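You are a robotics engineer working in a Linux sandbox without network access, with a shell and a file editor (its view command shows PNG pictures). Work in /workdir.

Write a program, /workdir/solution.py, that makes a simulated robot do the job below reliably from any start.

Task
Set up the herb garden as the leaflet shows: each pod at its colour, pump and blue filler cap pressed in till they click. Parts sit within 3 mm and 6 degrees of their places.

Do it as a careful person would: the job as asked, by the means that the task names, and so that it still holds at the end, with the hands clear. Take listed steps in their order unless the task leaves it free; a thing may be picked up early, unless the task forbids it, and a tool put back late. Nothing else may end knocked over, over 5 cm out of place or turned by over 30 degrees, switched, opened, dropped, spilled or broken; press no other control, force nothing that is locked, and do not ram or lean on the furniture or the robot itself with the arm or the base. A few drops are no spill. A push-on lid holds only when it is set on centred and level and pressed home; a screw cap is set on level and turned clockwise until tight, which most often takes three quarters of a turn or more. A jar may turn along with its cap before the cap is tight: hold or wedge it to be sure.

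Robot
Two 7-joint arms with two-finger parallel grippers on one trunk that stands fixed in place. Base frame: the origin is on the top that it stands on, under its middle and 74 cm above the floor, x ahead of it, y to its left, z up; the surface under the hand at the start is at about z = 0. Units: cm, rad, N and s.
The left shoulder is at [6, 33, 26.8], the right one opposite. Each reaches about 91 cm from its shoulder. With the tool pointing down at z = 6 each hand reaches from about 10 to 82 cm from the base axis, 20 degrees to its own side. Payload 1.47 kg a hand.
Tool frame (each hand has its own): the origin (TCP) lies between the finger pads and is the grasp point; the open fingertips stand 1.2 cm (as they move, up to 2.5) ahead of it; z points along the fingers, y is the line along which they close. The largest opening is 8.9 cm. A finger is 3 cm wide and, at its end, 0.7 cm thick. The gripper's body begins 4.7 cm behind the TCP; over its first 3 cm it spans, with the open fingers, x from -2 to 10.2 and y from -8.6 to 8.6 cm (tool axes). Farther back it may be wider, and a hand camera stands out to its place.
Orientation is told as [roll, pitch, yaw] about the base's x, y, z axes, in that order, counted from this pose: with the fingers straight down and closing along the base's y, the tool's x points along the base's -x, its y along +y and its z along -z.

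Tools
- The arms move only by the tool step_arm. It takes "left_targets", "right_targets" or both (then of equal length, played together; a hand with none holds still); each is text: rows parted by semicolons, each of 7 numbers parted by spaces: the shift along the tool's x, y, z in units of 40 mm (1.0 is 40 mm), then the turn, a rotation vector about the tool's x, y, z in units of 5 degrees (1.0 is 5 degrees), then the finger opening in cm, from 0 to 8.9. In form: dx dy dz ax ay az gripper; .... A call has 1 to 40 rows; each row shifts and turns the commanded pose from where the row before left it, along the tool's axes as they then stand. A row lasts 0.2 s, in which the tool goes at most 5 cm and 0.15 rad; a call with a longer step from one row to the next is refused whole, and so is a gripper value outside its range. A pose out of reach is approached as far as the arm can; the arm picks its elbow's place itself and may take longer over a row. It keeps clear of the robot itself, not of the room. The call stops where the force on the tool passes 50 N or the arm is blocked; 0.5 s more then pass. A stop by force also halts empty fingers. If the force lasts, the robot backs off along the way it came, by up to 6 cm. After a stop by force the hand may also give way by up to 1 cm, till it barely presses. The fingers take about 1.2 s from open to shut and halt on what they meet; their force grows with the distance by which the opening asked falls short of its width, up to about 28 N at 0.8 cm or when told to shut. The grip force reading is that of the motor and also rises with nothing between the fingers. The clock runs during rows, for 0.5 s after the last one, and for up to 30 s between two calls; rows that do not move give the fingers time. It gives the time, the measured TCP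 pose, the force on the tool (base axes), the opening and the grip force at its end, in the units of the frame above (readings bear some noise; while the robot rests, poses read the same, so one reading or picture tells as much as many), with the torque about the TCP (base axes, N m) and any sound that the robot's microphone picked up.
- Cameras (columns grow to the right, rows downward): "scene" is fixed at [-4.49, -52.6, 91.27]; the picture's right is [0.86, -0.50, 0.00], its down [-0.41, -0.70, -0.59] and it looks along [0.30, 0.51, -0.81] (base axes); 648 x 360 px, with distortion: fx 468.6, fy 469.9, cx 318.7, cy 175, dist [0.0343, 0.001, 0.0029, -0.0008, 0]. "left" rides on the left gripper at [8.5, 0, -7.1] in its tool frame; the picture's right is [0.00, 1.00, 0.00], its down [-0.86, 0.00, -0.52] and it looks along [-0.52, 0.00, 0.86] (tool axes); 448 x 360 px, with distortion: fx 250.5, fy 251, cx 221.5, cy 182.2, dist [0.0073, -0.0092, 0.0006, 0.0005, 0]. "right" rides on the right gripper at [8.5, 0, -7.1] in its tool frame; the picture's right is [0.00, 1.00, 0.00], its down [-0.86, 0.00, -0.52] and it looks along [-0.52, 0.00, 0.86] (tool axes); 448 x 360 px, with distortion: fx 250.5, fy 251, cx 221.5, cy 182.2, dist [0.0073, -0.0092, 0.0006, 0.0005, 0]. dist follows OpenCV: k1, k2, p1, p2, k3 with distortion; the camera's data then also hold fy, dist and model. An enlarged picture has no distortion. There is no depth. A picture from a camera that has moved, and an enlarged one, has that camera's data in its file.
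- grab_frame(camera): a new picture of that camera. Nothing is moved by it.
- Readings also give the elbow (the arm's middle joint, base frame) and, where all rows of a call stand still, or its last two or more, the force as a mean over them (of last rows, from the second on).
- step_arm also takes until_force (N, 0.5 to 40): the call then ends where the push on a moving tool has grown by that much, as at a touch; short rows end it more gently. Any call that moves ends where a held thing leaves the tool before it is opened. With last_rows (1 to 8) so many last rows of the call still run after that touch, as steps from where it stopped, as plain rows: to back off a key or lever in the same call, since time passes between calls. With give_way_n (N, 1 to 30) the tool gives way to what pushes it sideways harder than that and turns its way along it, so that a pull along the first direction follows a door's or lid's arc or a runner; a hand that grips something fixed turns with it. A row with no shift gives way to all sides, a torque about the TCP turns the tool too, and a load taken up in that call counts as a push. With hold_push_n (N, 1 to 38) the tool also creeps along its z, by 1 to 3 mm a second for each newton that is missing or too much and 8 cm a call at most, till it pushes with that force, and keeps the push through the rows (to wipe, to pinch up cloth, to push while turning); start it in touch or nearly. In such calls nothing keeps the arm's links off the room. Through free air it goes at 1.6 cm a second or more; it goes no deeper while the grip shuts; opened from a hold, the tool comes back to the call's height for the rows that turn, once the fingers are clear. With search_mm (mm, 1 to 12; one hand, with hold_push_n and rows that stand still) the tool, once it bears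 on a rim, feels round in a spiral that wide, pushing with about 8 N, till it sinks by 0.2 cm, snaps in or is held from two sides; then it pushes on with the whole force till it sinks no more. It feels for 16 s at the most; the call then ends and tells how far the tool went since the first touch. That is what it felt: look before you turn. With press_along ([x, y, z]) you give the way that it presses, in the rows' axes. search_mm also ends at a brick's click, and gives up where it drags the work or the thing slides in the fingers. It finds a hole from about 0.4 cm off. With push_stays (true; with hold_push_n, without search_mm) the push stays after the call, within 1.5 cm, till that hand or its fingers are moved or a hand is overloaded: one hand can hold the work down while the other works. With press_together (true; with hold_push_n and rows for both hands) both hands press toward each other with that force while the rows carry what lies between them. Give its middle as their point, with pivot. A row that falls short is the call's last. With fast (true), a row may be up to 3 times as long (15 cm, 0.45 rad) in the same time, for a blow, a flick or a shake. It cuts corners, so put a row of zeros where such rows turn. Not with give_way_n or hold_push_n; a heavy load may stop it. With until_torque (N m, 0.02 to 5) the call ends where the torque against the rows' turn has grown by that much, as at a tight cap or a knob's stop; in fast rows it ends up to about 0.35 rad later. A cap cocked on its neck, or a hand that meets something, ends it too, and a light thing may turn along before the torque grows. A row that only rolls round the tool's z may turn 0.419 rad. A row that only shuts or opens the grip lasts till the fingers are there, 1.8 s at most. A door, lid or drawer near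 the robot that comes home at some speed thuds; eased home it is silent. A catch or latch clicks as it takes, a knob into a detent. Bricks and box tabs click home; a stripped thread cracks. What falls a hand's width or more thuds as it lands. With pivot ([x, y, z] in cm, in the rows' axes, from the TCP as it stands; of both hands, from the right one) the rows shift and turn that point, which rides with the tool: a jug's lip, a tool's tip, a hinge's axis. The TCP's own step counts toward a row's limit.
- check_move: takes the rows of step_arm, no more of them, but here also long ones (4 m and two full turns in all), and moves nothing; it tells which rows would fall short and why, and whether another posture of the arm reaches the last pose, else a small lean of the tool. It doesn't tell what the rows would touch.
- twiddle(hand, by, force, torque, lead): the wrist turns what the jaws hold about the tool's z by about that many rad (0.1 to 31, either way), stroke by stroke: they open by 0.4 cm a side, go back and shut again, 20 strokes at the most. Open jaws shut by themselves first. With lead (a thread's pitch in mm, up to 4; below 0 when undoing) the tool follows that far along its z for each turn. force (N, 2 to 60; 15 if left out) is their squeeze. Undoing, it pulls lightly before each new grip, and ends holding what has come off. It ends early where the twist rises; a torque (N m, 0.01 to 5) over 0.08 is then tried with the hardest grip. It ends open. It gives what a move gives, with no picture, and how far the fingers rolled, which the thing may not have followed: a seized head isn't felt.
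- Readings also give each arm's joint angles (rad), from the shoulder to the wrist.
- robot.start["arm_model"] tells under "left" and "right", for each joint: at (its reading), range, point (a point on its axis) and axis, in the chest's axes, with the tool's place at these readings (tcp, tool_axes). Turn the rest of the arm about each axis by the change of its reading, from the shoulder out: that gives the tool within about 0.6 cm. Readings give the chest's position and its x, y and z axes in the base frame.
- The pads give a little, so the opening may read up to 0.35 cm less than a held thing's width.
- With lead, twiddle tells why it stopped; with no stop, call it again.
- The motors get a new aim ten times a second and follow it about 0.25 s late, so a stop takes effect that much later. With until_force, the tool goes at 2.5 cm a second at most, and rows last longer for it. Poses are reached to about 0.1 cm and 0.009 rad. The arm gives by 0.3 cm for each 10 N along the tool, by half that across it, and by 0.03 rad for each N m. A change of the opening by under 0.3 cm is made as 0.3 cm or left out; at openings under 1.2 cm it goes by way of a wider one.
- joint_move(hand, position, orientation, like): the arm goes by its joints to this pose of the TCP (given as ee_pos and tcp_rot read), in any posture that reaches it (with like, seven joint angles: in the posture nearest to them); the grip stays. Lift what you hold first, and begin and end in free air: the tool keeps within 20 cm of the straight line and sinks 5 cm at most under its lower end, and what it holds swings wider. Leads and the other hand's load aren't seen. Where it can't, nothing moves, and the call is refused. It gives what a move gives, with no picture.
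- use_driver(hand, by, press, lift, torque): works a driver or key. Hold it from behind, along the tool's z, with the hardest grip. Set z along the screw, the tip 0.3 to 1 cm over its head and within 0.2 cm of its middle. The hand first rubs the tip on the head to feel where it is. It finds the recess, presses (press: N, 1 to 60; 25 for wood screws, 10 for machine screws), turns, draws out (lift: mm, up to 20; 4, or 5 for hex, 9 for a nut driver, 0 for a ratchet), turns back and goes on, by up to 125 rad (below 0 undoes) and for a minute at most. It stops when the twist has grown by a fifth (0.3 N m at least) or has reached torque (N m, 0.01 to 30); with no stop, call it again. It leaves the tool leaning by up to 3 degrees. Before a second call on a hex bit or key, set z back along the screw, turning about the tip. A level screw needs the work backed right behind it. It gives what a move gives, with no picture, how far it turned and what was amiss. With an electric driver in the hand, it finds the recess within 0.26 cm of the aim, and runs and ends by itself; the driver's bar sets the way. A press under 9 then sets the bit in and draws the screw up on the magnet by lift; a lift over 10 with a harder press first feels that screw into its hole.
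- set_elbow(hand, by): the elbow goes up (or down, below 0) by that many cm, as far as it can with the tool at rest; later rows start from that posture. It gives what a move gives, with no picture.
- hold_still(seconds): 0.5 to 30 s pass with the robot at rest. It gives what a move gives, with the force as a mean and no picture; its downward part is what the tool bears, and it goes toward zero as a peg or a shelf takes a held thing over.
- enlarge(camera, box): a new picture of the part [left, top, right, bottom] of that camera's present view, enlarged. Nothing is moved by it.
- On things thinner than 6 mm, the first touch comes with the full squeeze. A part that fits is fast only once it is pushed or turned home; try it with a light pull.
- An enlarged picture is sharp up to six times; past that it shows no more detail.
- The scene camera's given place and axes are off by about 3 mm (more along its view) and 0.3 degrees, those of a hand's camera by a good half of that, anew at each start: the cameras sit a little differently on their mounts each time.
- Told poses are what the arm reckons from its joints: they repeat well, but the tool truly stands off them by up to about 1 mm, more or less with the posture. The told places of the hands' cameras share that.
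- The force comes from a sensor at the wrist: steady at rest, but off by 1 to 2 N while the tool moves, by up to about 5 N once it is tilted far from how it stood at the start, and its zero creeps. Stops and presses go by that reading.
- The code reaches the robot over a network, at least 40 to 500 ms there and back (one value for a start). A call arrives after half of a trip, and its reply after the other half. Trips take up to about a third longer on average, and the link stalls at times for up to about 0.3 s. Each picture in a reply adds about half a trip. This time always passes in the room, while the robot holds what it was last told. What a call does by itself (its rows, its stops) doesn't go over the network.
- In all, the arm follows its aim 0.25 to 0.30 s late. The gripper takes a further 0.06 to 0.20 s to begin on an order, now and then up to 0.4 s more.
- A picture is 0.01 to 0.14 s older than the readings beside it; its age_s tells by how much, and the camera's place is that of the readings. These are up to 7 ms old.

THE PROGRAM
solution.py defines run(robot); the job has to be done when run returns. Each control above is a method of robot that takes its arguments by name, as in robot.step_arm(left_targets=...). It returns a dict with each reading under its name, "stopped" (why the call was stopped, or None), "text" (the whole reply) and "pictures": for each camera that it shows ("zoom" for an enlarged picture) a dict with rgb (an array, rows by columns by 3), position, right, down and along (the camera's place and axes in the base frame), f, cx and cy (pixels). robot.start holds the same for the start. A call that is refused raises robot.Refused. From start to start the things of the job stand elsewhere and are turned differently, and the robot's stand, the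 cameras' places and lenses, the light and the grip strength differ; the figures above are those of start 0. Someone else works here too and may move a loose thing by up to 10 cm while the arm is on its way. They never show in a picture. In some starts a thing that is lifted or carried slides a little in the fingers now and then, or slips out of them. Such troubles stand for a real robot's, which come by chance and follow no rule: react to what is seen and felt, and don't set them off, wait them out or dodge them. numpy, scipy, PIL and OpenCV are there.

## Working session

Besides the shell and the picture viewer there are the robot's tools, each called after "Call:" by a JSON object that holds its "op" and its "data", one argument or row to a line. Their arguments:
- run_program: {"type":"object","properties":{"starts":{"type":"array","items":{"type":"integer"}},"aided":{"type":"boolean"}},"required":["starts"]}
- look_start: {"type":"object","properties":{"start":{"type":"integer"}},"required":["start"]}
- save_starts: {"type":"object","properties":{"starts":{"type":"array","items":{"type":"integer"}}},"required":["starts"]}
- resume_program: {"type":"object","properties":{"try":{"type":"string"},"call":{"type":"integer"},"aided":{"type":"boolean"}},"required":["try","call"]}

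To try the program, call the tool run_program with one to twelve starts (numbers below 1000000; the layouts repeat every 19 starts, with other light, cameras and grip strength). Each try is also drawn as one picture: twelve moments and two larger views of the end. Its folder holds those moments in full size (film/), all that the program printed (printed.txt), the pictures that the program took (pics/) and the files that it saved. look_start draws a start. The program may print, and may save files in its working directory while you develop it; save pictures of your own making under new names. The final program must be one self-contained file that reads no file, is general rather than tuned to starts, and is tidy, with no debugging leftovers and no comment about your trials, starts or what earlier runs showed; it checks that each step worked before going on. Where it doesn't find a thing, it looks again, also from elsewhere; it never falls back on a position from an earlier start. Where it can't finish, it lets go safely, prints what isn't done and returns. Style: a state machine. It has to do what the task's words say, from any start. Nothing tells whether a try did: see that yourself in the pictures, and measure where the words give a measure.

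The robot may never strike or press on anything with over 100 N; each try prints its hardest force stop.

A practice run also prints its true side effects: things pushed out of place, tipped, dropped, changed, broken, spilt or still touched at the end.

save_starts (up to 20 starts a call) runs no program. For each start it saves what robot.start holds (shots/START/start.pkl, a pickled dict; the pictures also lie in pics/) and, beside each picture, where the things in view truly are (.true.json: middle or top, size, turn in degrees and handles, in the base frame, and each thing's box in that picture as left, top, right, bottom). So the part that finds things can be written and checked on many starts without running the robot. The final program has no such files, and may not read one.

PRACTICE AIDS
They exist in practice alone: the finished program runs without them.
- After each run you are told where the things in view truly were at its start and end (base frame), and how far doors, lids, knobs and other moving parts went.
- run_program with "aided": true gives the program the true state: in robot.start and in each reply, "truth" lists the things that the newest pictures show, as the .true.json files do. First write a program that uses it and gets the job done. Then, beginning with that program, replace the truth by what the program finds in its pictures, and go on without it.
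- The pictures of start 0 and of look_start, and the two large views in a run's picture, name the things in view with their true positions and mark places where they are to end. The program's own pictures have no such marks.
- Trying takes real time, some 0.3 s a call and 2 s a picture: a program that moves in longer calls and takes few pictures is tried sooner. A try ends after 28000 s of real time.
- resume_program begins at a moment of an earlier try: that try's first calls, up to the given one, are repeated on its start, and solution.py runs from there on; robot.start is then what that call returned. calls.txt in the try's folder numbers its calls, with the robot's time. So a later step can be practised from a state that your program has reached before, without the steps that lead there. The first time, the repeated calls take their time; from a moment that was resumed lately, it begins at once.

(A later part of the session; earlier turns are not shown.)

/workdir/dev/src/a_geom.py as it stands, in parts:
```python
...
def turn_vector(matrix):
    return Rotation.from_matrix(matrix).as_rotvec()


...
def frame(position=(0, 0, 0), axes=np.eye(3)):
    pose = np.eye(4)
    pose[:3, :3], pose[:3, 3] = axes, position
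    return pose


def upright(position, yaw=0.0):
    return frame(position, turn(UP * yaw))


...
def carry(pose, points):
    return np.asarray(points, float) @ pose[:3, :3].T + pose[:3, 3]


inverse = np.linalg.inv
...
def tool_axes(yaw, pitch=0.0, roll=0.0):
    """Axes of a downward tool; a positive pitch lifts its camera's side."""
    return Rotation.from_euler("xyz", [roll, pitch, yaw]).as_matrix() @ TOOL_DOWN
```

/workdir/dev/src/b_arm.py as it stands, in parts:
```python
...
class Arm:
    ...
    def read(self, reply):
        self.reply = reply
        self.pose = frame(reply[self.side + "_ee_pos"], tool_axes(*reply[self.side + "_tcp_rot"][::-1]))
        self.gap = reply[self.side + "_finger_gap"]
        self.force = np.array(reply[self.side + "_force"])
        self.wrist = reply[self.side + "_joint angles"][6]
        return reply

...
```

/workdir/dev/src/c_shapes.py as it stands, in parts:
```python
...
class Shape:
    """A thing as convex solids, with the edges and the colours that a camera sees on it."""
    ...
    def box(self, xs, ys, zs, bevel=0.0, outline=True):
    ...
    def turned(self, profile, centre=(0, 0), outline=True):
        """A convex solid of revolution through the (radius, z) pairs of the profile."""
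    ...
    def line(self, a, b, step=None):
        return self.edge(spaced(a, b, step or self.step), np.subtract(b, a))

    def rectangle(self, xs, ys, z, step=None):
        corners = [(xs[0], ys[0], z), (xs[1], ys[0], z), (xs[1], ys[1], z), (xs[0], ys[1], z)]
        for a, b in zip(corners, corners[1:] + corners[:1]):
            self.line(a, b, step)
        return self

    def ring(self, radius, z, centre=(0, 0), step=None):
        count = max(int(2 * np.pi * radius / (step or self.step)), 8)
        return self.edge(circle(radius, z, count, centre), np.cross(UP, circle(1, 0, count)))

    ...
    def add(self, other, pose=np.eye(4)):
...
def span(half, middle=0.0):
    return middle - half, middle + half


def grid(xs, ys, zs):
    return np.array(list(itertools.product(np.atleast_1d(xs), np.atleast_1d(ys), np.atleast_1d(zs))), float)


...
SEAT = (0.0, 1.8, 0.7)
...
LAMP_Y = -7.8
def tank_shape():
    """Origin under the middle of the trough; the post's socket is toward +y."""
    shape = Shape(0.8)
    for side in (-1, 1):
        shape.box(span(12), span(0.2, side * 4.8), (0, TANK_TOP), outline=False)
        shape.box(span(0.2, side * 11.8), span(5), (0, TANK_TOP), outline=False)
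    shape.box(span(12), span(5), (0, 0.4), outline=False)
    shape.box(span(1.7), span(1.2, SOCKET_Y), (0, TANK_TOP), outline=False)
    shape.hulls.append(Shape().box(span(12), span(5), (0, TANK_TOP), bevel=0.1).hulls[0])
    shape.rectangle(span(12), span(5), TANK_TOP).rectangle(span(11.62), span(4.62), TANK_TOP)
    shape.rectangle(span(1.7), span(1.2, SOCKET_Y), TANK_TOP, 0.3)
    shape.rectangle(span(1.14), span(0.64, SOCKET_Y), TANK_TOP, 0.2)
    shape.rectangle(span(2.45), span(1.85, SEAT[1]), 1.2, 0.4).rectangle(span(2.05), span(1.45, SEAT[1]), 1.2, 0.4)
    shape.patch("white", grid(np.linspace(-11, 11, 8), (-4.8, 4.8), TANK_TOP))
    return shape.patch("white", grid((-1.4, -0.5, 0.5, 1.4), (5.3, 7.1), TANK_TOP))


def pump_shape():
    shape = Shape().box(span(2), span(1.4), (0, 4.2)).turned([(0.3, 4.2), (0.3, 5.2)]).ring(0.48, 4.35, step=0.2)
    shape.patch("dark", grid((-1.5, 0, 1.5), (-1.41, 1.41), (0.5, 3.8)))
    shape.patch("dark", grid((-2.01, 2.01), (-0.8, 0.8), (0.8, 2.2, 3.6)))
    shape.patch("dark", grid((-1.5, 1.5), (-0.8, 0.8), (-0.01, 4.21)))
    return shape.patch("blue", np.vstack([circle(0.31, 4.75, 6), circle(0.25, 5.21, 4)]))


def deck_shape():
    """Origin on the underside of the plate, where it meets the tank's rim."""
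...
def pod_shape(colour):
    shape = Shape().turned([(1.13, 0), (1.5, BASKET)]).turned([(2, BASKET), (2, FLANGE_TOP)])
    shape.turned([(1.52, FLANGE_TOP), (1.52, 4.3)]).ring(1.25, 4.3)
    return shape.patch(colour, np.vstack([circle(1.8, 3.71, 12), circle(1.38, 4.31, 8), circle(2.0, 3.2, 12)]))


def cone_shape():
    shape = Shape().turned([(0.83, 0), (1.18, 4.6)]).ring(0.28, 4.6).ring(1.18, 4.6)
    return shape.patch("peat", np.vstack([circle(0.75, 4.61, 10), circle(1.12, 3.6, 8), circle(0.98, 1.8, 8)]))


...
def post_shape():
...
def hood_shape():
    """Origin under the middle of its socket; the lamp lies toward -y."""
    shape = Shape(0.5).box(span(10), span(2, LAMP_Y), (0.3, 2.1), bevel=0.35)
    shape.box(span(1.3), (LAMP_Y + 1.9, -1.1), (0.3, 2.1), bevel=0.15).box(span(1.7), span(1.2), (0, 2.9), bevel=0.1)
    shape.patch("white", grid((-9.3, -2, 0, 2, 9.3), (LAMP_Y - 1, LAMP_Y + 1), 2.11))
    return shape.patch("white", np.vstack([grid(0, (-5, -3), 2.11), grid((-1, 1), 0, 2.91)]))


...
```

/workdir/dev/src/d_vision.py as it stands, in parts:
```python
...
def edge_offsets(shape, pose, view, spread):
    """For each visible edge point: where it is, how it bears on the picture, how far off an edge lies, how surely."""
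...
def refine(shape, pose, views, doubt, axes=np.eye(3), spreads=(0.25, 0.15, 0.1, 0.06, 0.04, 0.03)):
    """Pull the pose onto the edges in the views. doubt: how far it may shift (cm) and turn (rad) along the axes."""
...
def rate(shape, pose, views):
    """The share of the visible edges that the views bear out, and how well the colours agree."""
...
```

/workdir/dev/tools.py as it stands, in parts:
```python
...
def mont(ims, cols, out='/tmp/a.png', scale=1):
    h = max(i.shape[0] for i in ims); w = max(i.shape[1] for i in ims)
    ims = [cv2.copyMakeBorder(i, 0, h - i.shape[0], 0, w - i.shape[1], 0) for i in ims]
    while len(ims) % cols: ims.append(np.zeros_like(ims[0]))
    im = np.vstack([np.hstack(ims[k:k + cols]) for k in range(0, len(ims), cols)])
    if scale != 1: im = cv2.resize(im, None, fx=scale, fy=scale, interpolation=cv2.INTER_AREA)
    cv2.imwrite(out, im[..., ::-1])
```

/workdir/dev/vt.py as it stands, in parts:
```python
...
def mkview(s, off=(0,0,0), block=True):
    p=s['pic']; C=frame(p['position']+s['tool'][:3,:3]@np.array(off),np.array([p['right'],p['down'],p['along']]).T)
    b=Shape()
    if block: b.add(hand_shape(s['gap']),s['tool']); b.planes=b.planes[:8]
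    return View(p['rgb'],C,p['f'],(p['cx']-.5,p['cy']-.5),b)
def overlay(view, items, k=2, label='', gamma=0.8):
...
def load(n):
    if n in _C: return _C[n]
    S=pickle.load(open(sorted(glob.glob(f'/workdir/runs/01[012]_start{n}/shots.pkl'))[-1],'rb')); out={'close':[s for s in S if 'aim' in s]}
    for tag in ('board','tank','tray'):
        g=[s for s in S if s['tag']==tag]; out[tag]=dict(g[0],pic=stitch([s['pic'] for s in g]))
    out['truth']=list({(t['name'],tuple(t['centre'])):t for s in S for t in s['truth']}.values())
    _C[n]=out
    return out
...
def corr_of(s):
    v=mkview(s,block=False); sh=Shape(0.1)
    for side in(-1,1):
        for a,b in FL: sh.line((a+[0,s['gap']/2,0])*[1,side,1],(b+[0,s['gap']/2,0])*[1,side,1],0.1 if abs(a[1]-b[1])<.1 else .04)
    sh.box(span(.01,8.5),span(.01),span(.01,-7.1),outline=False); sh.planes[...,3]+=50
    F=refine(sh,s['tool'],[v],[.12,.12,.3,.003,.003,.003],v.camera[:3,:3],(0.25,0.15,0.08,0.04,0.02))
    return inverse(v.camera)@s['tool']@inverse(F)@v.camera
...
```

View /tmp/a.png

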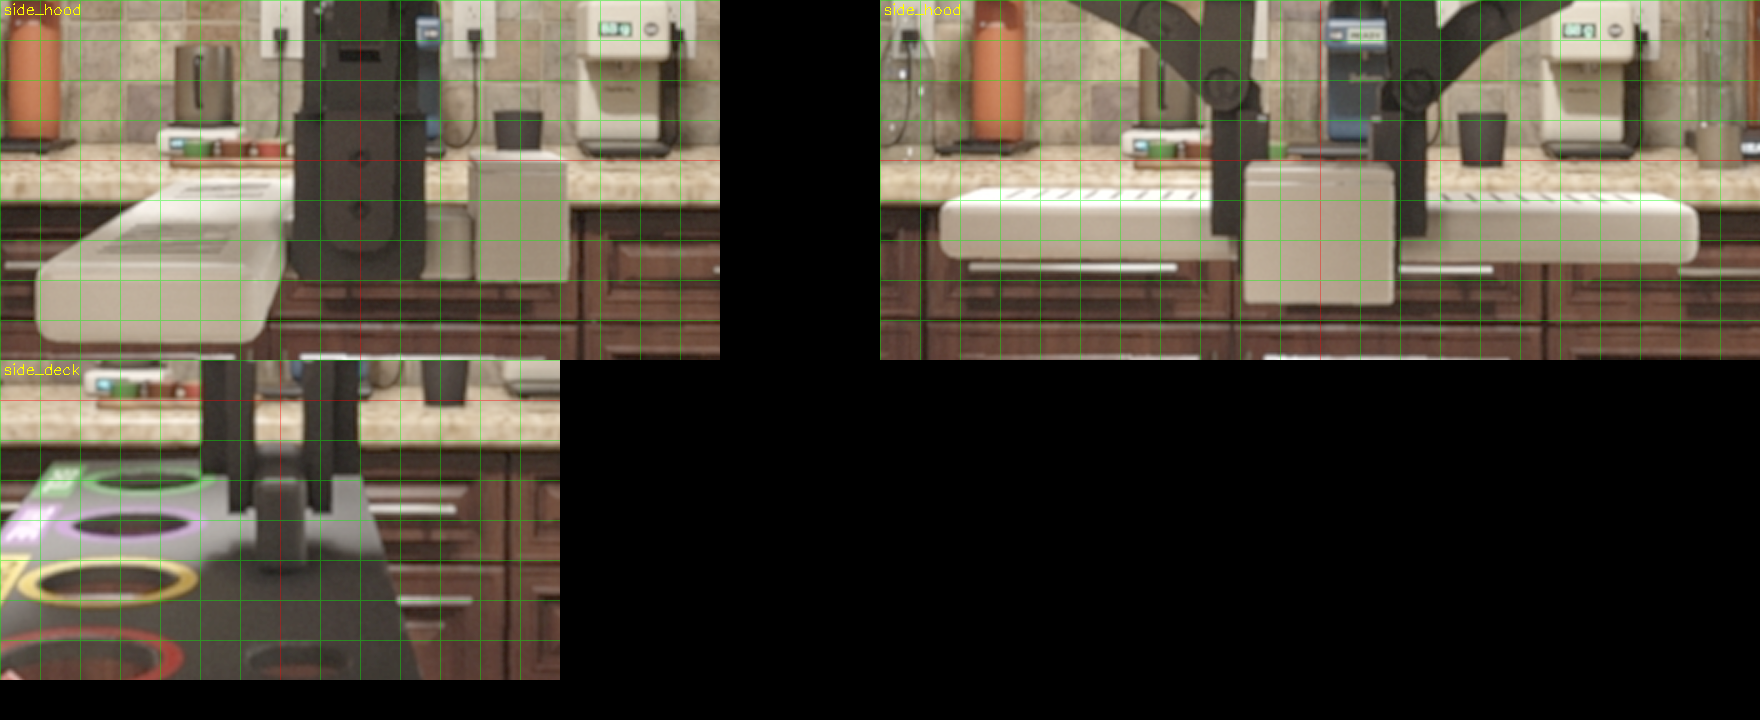

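```bash
cd /workdir/dev && python - <<'E'
s=open('src/c_shapes.py').read()
s=s.replace("box(span(10), span(2, LAMP_Y), (0.3, 2.1), bevel=0.35)","box(span(10), span(2, LAMP_Y), (0, 1.5), bevel=0.35)").replace("(LAMP_Y + 1.9, -1.1), (0.3, 2.1), bevel=0.15)","(LAMP_Y + 1.9, -1.1), (0, 1.6), bevel=0.15)")
s=s.replace("LAMP_Y + 1), 2.11)","LAMP_Y + 1), 1.51)").replace("grid(0, (-5, -3), 2.11)","grid(0, (-5, -3), 1.61)")
s=s.replace("span(1.85, SEAT[1]), 1.2, 0.4).rectangle(span(2.05), span(1.45, SEAT[1]), 1.2, 0.4)","span(1.85, SEAT[1]), 1.1, 0.4).rectangle(span(2.05), span(1.45, SEAT[1]), 1.1, 0.4)")
open('src/c_shapes.py','w').write(s)
s=open('vt.py').read()
s+='''
def run_shots(run,n):
    S=pickle.load(open(f'/workdir/runs/{run}/shots.pkl','rb')); st=pickle.load(open(f'/workdir/shots/{n}/start.pkl','rb')); K={}
    for side in('left','right'):
        p=dict(st['pictures'][side]); M=np.array([[p['f'],0,p['cx']-.5],[0,p['fy'],p['cy']-.5],[0,0,1]]); N=np.array([[500,0,443],[0,500,364],[0,0,1.]])
        m=cv2.initUndistortRectifyMap(M,np.array(p['dist']),None,N,(896,720),cv2.CV_32FC1)
        p.update(rgb=cv2.remap(p['rgb'],*m,cv2.INTER_CUBIC),f=500,cx=443.5,cy=364.5)
        for k in('position','right','down','along'): p[k]=np.array(p[k])
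        K[side]=corr_of(dict(pic=p,gap=st[side+'_finger_gap'],tool=frame(st[side+'_ee_pos'],tool_axes(*st[side+'_tcp_rot'][::-1]))))
    for s in S:
        p=s['pic']; C=frame(p['position'],np.array([p['right'],p['down'],p['along']]).T)@K[s['side']]
        p['position']=C[:3,3]; p['right'],p['down'],p['along']=C[:3,:3].T
    return S,K
'''
open('vt.py','w').write(s)
E
cat > /tmp/t1.py <<'E'
exec(open('/workdir/dev/vt.py').read())
np.set_printoptions(precision=2,suppress=True,linewidth=150)
def G(p, yaw): return frame(p, tool_axes(yaw))
ims=[]
def held(s,shape,g,tag):
    v=mkview(s); T=s['tool']; P=T@inverse(g)
    F=refine(shape,P,[v],[.3,.2,.3,.02,.06,.02],T[:3,:3]); d=inverse(T)@F; n=inverse(g); c=carry(g,[0,0,1.5])
    print(tag,'shift',carry(d,c)-[0,0,1.5],'rot',np.degrees(turn_vector(d[:3,:3]@n[:3,:3].T)),'rate',np.array(rate(shape,F,[v])))
    ims.append(overlay(v,[(shape,F)],1,tag,.6))
S,K=run_shots('008_start0',0); print([k[:3,3] for k in K.values()])
for i,shape,g in ((2,pump_shape(),G([0,0,4.62],-np.pi/2)),(6,deck_shape(),G([0,2.6,3.36],np.pi)),(7,deck_shape(),G([0,2.6,3.36],np.pi)),(10,pod_shape('green'),G([0,0,5.4],0)),(19,pod_shape('yellow'),G([0,0,5.45],0)),(26,cone_shape(),G([0,0,5.9],0)),(31,cone_shape(),G([0,0,5.9],0)),(54,post_shape(),G([0,0,12.7],-np.pi/2)),(58,hood_shape(),G([0,-3.8,2.65],-np.pi/2)),(59,hood_shape(),G([0,-3.8,2.65],-np.pi/2))):
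    held(S[i],shape,g,S[i]['tag'])
S,K=run_shots('007_start12',12); print([k[:3,3] for k in K.values()])
for i,shape,g in ((11,pump_shape(),G([0,0,5.15],-np.pi/2)),(13,pump_shape(),G([0,0,5.15],-np.pi/2)),(16,post_shape(),G([0,0,13.15],-np.pi/2)),(21,hood_shape(),G([0,-3.8,2.55],-np.pi/2)),(26,deck_shape(),G([0,2.6,3.35],np.pi)),(31,pod_shape('purple'),G([0,0,5.45],0))):
    held(S[i],shape,g,S[i]['tag'])
mont(ims,4)
E
python /tmp/t1.py
```

```text
[array([ 0.05, -0.01, -0.06]), array([ 0.25, -0.16, -0.17])]
pump_held shift [0.14 0.   0.03] rot [-0.14 -4.46  0.09] rate [0.79 0.62]
deck_held shift [ 0.02 -0.24 -0.04] rot [-0.43  0.05  0.08] rate [0.84 0.83]
deck_over shift [-0.04 -0.17  0.03] rot [-0.17  0.01 -0.02] rate [0.77 0.92]
pod_held shift [-0.21 -0.04  0.23] rot [ 0.68  0.63 -0.06] rate [0.77 0.65]
pod_over shift [0.06 0.03 0.31] rot [0.28 0.72 0.02] rate [0.76 0.88]
cone_held shift [ 0.05 -0.03  0.21] rot [ 0.89 -3.73  0.05] rate [0.76 0.69]
cone_over shift [ 0.18 -0.05 -0.05] rot [ 0.62 -0.91  0.01] rate [0.84 0.91]
post_held shift [0.08 0.03 0.14] rot [ 0.36 -1.08  0.24] rate [0.82 0.27]
hood_held shift [-0.12  0.03  0.45] rot [-0.26 -0.25  0.3 ] rate [0.92 0.48]
hood_over shift [-0.12  0.01  0.35] rot [ 0.41 -1.49  0.17] rate [0.77 0.58]
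[array([ 0.31, -0.01,  0.06]), array([-0.06, -0.01, -0.02])]
own_pump shift [ 0.24 -0.02 -0.03] rot [-0.08 -4.29  0.01] rate [0.76 0.65]
own_pump shift [ 0.18 -0.02  0.02] rot [-0.03 -2.03  0.18] rate [0.79 0.7 ]
own_post shift [ 0.  -0.   0.2] rot [-0.8  -0.74 -0.04] rate [0.86 0.34]
own_hood shift [-0.06 -0.04  0.47] rot [-0.16 -0.2  -0.02] rate [0.89 0.65]
own_deck shift [-0.   -0.26  0.69] rot [-0.79 -3.39 -0.16] rate [0.86 1.  ]
own_pod shift [-0.09 -0.02  0.35] rot [ 0.33  0.21 -0.  ] rate [0.78 0.72]
```

View /tmp/a.png

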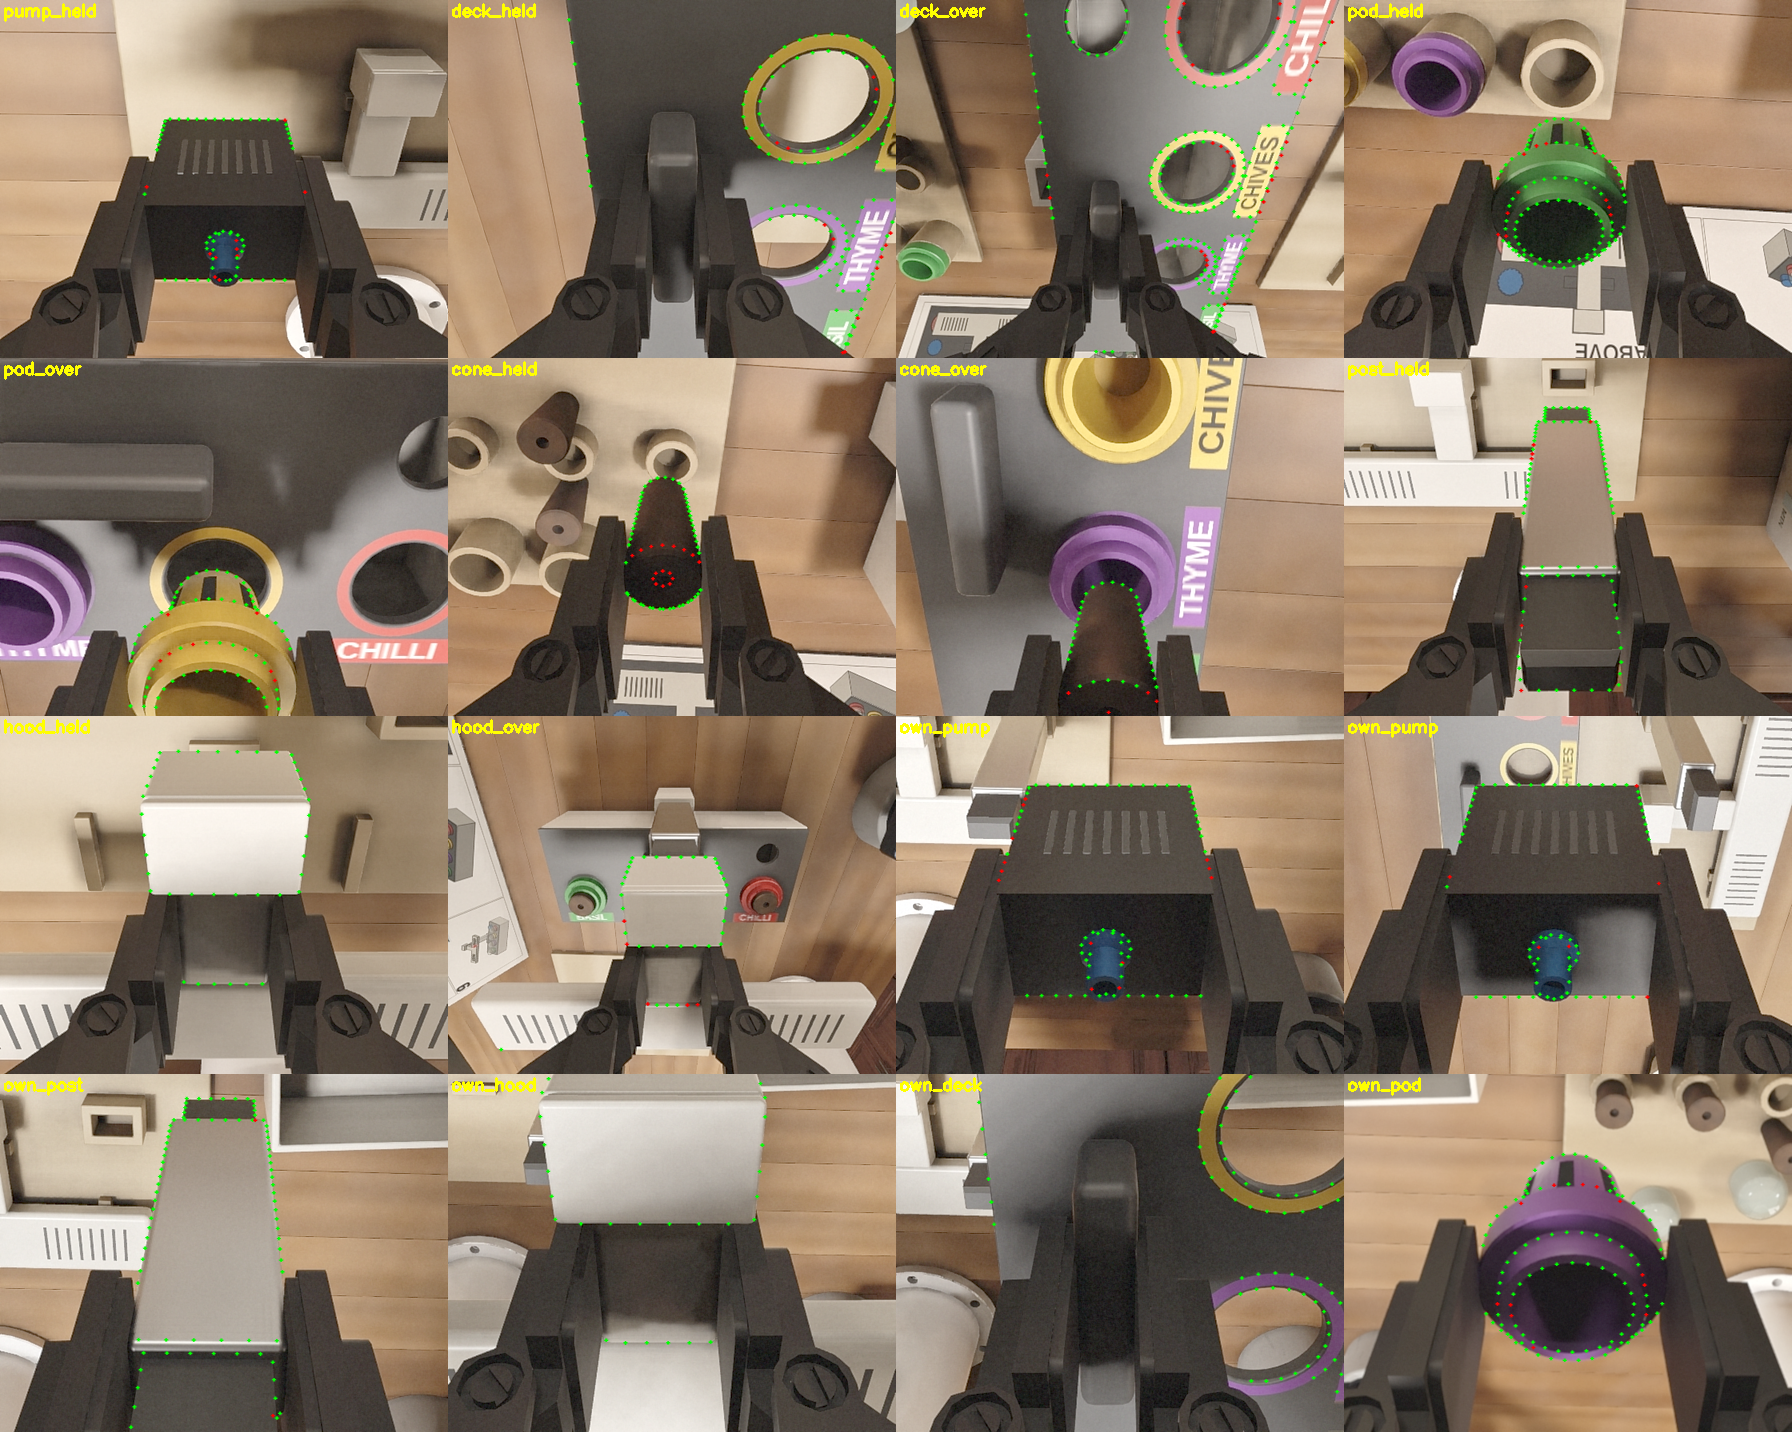

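```bash
cd /workdir/dev && cat >> vt.py <<'E'
def tune(build,params,cases,rounds=3,step=0.08,spread=0.03):
    """cases: [pose,views,doubt,axes]; coordinate search on the share of edges borne out"""
    P=dict(params); poses=[c[0] for c in cases]
    def score(P,keep=False):
        sh=build(**P); tot=[]
        for k,(p0,views,doubt,axes) in enumerate(cases):
            F=refine(sh,p0,views,doubt,axes,(0.15,0.08,0.04))
            e=[edge_offsets(sh,F,v,spread) for v in views]; w=np.concatenate([x[3] for x in e]); tot.append(w.mean() if len(w) else 0)
        return np.mean(tot)
    best=score(P); first=best
    for r in range(rounds):
        for k in P:
            for sg in (1,-1):
                moved=False
                while True:
                    Q=dict(P); Q[k]=round(P[k]+sg*step,3); s=score(Q)
                    if s>best+1e-4: P,best,moved=Q,s,True
                    else: break
                if moved: break
        step/=2
    print(build.__name__,len(cases),'%.3f->%.3f'%(first,best),P,flush=True); return P
E
cat > /tmp/d2.py <<'E'
exec(open('/workdir/dev/vt.py').read())
import sys
def G(p, yaw): return frame(p, tool_axes(yaw))
A,_=run_shots('008_start0',0); B,_=run_shots('007_start12',12)
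def H(s,g): return [s['tool']@inverse(g),[mkview(s)],[.15,.03,.02,.004,.004,.004],s['tool'][:3,:3]]
def St(s,T,block=None):
    v=mkview(s)
    if block is not None: v.blockers.add(block)
    return [T,[v],[.15,.15,.02,.002,.002,.02],np.eye(3)]
def up(x,y,z,yaw=0): return upright([x,y,z],np.radians(yaw))
def pump(h=4.2,r=.3,rb=.48,hb=.15,g0=1.4,g1=3.0,pitch=.42,bw=.08):
    s=Shape().box(span(2),span(1.4),(0,h)).turned([(r,h),(r,5.2)]).ring(rb,h+hb,step=.2).rectangle(span(2),span(1.4),h)
    for y in(-1.4,1.4):
        for k in range(-3,4):
            for e in(-bw,bw): s.line((k*pitch+e,y,g0),(k*pitch+e,y,g1),.8)
    return s
def pod(r0=1.13,r1=1.5,rf=2,ft=3.7,rc=1.52,rb=1.25):
    return Shape().turned([(r0,0),(r1,2.7)]).turned([(rf,2.7),(rf,ft)]).turned([(rc,ft),(rc,4.3)]).ring(rb,4.3).ring(rf,ft).ring(rc,4.3)
def cone(r0=.83,r1=1.18,rh=.28): return Shape().turned([(r0,0),(r1,4.6)]).ring(rh,4.6).ring(r1,4.6)
def post(bv=.1,tx=1.1,ty=.6,t=2.4,bx=1.4,by=.9):
    return Shape(.4).box(span(bx),span(by),(t,14.4-t),bevel=bv).box(span(tx),span(ty),(0,t)).box(span(tx),span(ty),(14.4-t,14.4)).rectangle(span(tx),span(ty),14.4)
def hood(bx=1.7,by=1.2,bv=.1,h=1.5,bb=.35,sh=1.6,sb=.15):
    return Shape(.4).box(span(10),span(2,-7.8),(0,h),bevel=bb).box(span(1.3),(-5.9,-1.1),(0,sh),bevel=sb).box(span(bx),span(by),(0,2.9),bevel=bv)
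import inspect
def go(f,c): tune(f,{k:v.default for k,v in inspect.signature(f).parameters.items()},c)
if sys.argv[1]=='a':
    go(pump,[H(A[2],G([0,0,4.62],-np.pi/2)),H(B[11],G([0,0,5.15],-np.pi/2)),H(B[13],G([0,0,5.15],-np.pi/2)),St(A[1],up(29.5,43,.8,-93)),St(B[10],up(29.7,37.9,.8,-92)),St(B[6],up(29.7,37.9,.8,-92))])
    go(pod,[H(A[i],G([0,0,z],0)) for i,z in((10,5.36),(14,5.49),(18,5.45),(22,5.44))]+[H(B[31],G([0,0,5.45],0)),H(B[33],G([0,0,5.45],0))]+[St(A[i],up(*p,.9),Shape().turned([(1.95,.8),(1.95,3.6)],p)) for i,p in((9,(34.6,-13.9)),(13,(34.3,-19.5)),(17,(34,-25.1)),(21,(33.7,-30.7)))])
else:
    go(cone,[H(A[i],G([0,0,z],0)) for i,z in((26,5.88),(30,5.89),(34,5.99),(38,5.96))]+[St(A[i],up(*p,.8)) for i,p in((25,(24.6,-13.7)),(29,(24.3,-19.2)),(33,(29.2,-19.2)))])
    go(post,[H(A[54],G([0,0,12.72],-np.pi/2)),H(B[16],G([0,0,13.15],-np.pi/2)),H(B[18],G([0,0,13.15],-np.pi/2)),St(A[53],up(28.6,27,.8,-93)),St(B[15],up(29.3,21.9,.8,-92))])
    go(hood,[H(A[58],G([0,-3.8,2.65],-np.pi/2)),H(A[59],G([0,-3.8,2.65],-np.pi/2)),H(B[21],G([0,-3.8,2.55],-np.pi/2)),St(A[57],up(24.4,35.3,1.5,-93)@frame([0,4.3,0]))]+[St(B[i],up(24.9,30.1,1.5,-92)@frame([0,4.3,0])) for i in(5,20)])
E
(OMP_NUM_THREADS=1 python /tmp/d2.py a & OMP_NUM_THREADS=1 python /tmp/d2.py b; wait)
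```

```text
cone 7 0.458->0.651 {'r0': 0.73, 'r1': 1.16, 'rh': 0.24}
post 5 0.504->0.709 {'bv': 0.36, 'tx': 1.12, 'ty': 0.42, 't': 2.4, 'bx': 1.4, 'by': 0.98}
pump 6 0.657->0.765 {'h': 4.08, 'r': 0.22, 'rb': 0.5, 'hb': 0.19, 'g0': 1.2, 'g1': 3.0, 'pitch': 0.4, 'bw': 0.08}
hood 6 0.481->0.870 {'bx': 1.62, 'by': 1.14, 'bv': 0.22, 'h': 1.9, 'bb': 0.35, 'sh': 1.56, 'sb': 0.37}
pod 10 0.421->0.590 {'r0': 1.03, 'r1': 1.66, 'rf': 1.98, 'ft': 3.64, 'rc': 1.44, 'rb': 1.23}
```

```bash
cd /workdir; ls; ls dev dev/src runs
```

```text
__pycache__
dev
pics
runs
shots
solution.py
start0
dev:
base.py
build.sh
e1.py
e2.py
e3.py
e4.py
mont.py
src
tools.py
vt.py
x_common.py

dev/src:
a_geom.py
b_arm.py
c_shapes.py
d_vision.py

runs:
002_start4
003_start4
004_start5
005_start5
006_start0
006_start1
006_start2
006_start3
006_start4
006_start5
006_start6
006_start7
006_start8
006_start9
007_start12
008_start0
009_start0
010_start19
011_start20
011_start21
011_start22
011_start23
011_start24
011_start25
011_start26
011_start27
011_start28
012_start29
012_start30
012_start31
012_start32
012_start33
012_start34
012_start35
012_start36
012_start37
```

```bash
cd /workdir/dev; cat src/a_geom.py src/b_arm.py
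```

```text
import itertools

import cv2
import numpy as np
from scipy.spatial import ConvexHull
from scipy.spatial.transform import Rotation


# ---------------------------------------------------------------- geometry

UP = np.array([0.0, 0.0, 1.0])
TOOL_DOWN = np.diag([-1.0, 1.0, -1.0])


def unit(v):
    return v / np.maximum(np.linalg.norm(v, axis=-1, keepdims=True), 1e-9)


def wrap(angle):
    return (angle + np.pi) % (2 * np.pi) - np.pi


def turn(vector):
    return Rotation.from_rotvec(vector).as_matrix()


def turn_vector(matrix):
    return Rotation.from_matrix(matrix).as_rotvec()


def turn_between(a, b):
    """The smallest rotation that takes direction a to direction b."""
    axis = np.cross(a, b)
    return turn(unit(axis) * np.arctan2(np.linalg.norm(axis), a @ b))


def frame(position=(0, 0, 0), axes=np.eye(3)):
    pose = np.eye(4)
    pose[:3, :3], pose[:3, 3] = axes, position
    return pose


def upright(position, yaw=0.0):
    return frame(position, turn(UP * yaw))


def shifted(pose, shift):
    return frame(shift) @ pose


def carry(pose, points):
    return np.asarray(points, float) @ pose[:3, :3].T + pose[:3, 3]


inverse = np.linalg.inv


def split(axes):
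    """Yaw and lean (a level rotation vector, applied after the yaw) of a frame."""
    lean = turn_between(UP, axes[:, 2])
    level = lean.T @ axes
    return np.arctan2(level[1, 0], level[0, 0]), turn_vector(lean)


def tilt_of(pose):
    return np.arccos(np.clip(pose[2, 2], -1, 1))


def tool_axes(yaw, pitch=0.0, roll=0.0):
    """Axes of a downward tool; a positive pitch lifts its camera's side."""
    return Rotation.from_euler("xyz", [roll, pitch, yaw]).as_matrix() @ TOOL_DOWN


# ---------------------------------------------------------------- the arms

OPEN = 8.9


class Trouble(Exception):
    """A step did not go as planned; it may be tried again."""


class Arm:
    """Moves one hand along straight lines and keeps its last readings."""

    def __init__(self, robot, side):
        self.robot, self.side = robot, side
        self.base = np.array(robot.start["arm_model"][side]["point"][0]) * [1, 1, 0]
        self.outward = np.sign(self.base[1])
        self.opening = OPEN
        self.read(robot.start)

    def read(self, reply):
        self.reply = reply
        self.pose = frame(reply[self.side + "_ee_pos"], tool_axes(*reply[self.side + "_tcp_rot"][::-1]))
        self.gap = reply[self.side + "_finger_gap"]
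        self.force = np.array(reply[self.side + "_force"])
        self.wrist = reply[self.side + "_joint angles"][6]
        return reply

    def bearing(self, position):
        x, y = (position - self.base)[:2]
        return np.arctan2(y, x)

    def twist(self, pose):
        """The wrist's turn at a pose: 0 with the camera pointing away from the arm's base."""
        yaw, _ = split(pose[:3, :3] @ TOOL_DOWN)
        return wrap(yaw - self.bearing(carry(pose, [0, 0, -24])) - np.pi)

    def swing(self, start, goal):
        """Poses from start to goal that turn the hand the way its wrist allows."""
        (yaw0, lean0), (yaw1, lean1) = split(start[:3, :3] @ TOOL_DOWN), split(goal[:3, :3] @ TOOL_DOWN)
        twist = self.twist(start)
        if np.allclose(start[:3, :3], self.pose[:3, :3], atol=0.3):
            twist = self.outward * self.wrist + wrap(twist - self.outward * self.wrist)
        sweep = self.twist(goal) - twist + self.bearing(goal[:3, 3]) - self.bearing(start[:3, 3])
        sweep += wrap(yaw1 - yaw0 - sweep)
        count = int(max(abs(sweep), np.linalg.norm(lean1 - lean0)) / 0.4) + 1
        return [frame(start[:3, 3] + s * (goal[:3, 3] - start[:3, 3]),
                      turn(lean0 + s * (lean1 - lean0)) @ tool_axes(yaw0 + s * sweep))
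                for s in np.arange(1, count + 1) / count]

    def rows(self, way, stride, angle):
        rows, here = [], self.pose
        for goal in way:
            shift, spin = goal[:3, 3] - here[:3, 3], turn_vector(here[:3, :3].T @ goal[:3, :3])
            count = int(max(np.linalg.norm(shift) / stride, np.linalg.norm(spin) / angle)) + 1
            for k in range(count):
                axes = here[:3, :3] @ turn(spin * k / count)
                row = [*(axes.T @ shift / count / 4), *(np.degrees(spin) / count / 5), self.opening]
                rows.append(" ".join(f"{v:.5f}" for v in row))
            here = goal
        return rows

    def send(self, rows, **options):
        for k in range(0, len(rows), 40):
            reply = self.read(self.robot.step_arm(**{self.side + "_targets": ";".join(rows[k:k + 40])}, **options))
            if reply["stopped"]:
                break
        return reply

    def reaches(self, way):
        try:
            reply = self.robot.check_move(**{self.side + "_targets": ";".join(self.rows(way, 200, 3))})
        except self.robot.Refused:
            return False
        return "fall short" not in reply["text"]

    def follow(self, way, stride=4.0, **options):
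        return self.send(self.rows(way, stride, 0.14), **options)

    def rest(self, count=1):
        return [f"0 0 0 0 0 0 {self.opening:.3f}"] * count

    def set_opening(self, opening):
        self.opening = float(np.clip(opening, 0, OPEN))
        return self.send(self.rest())
```

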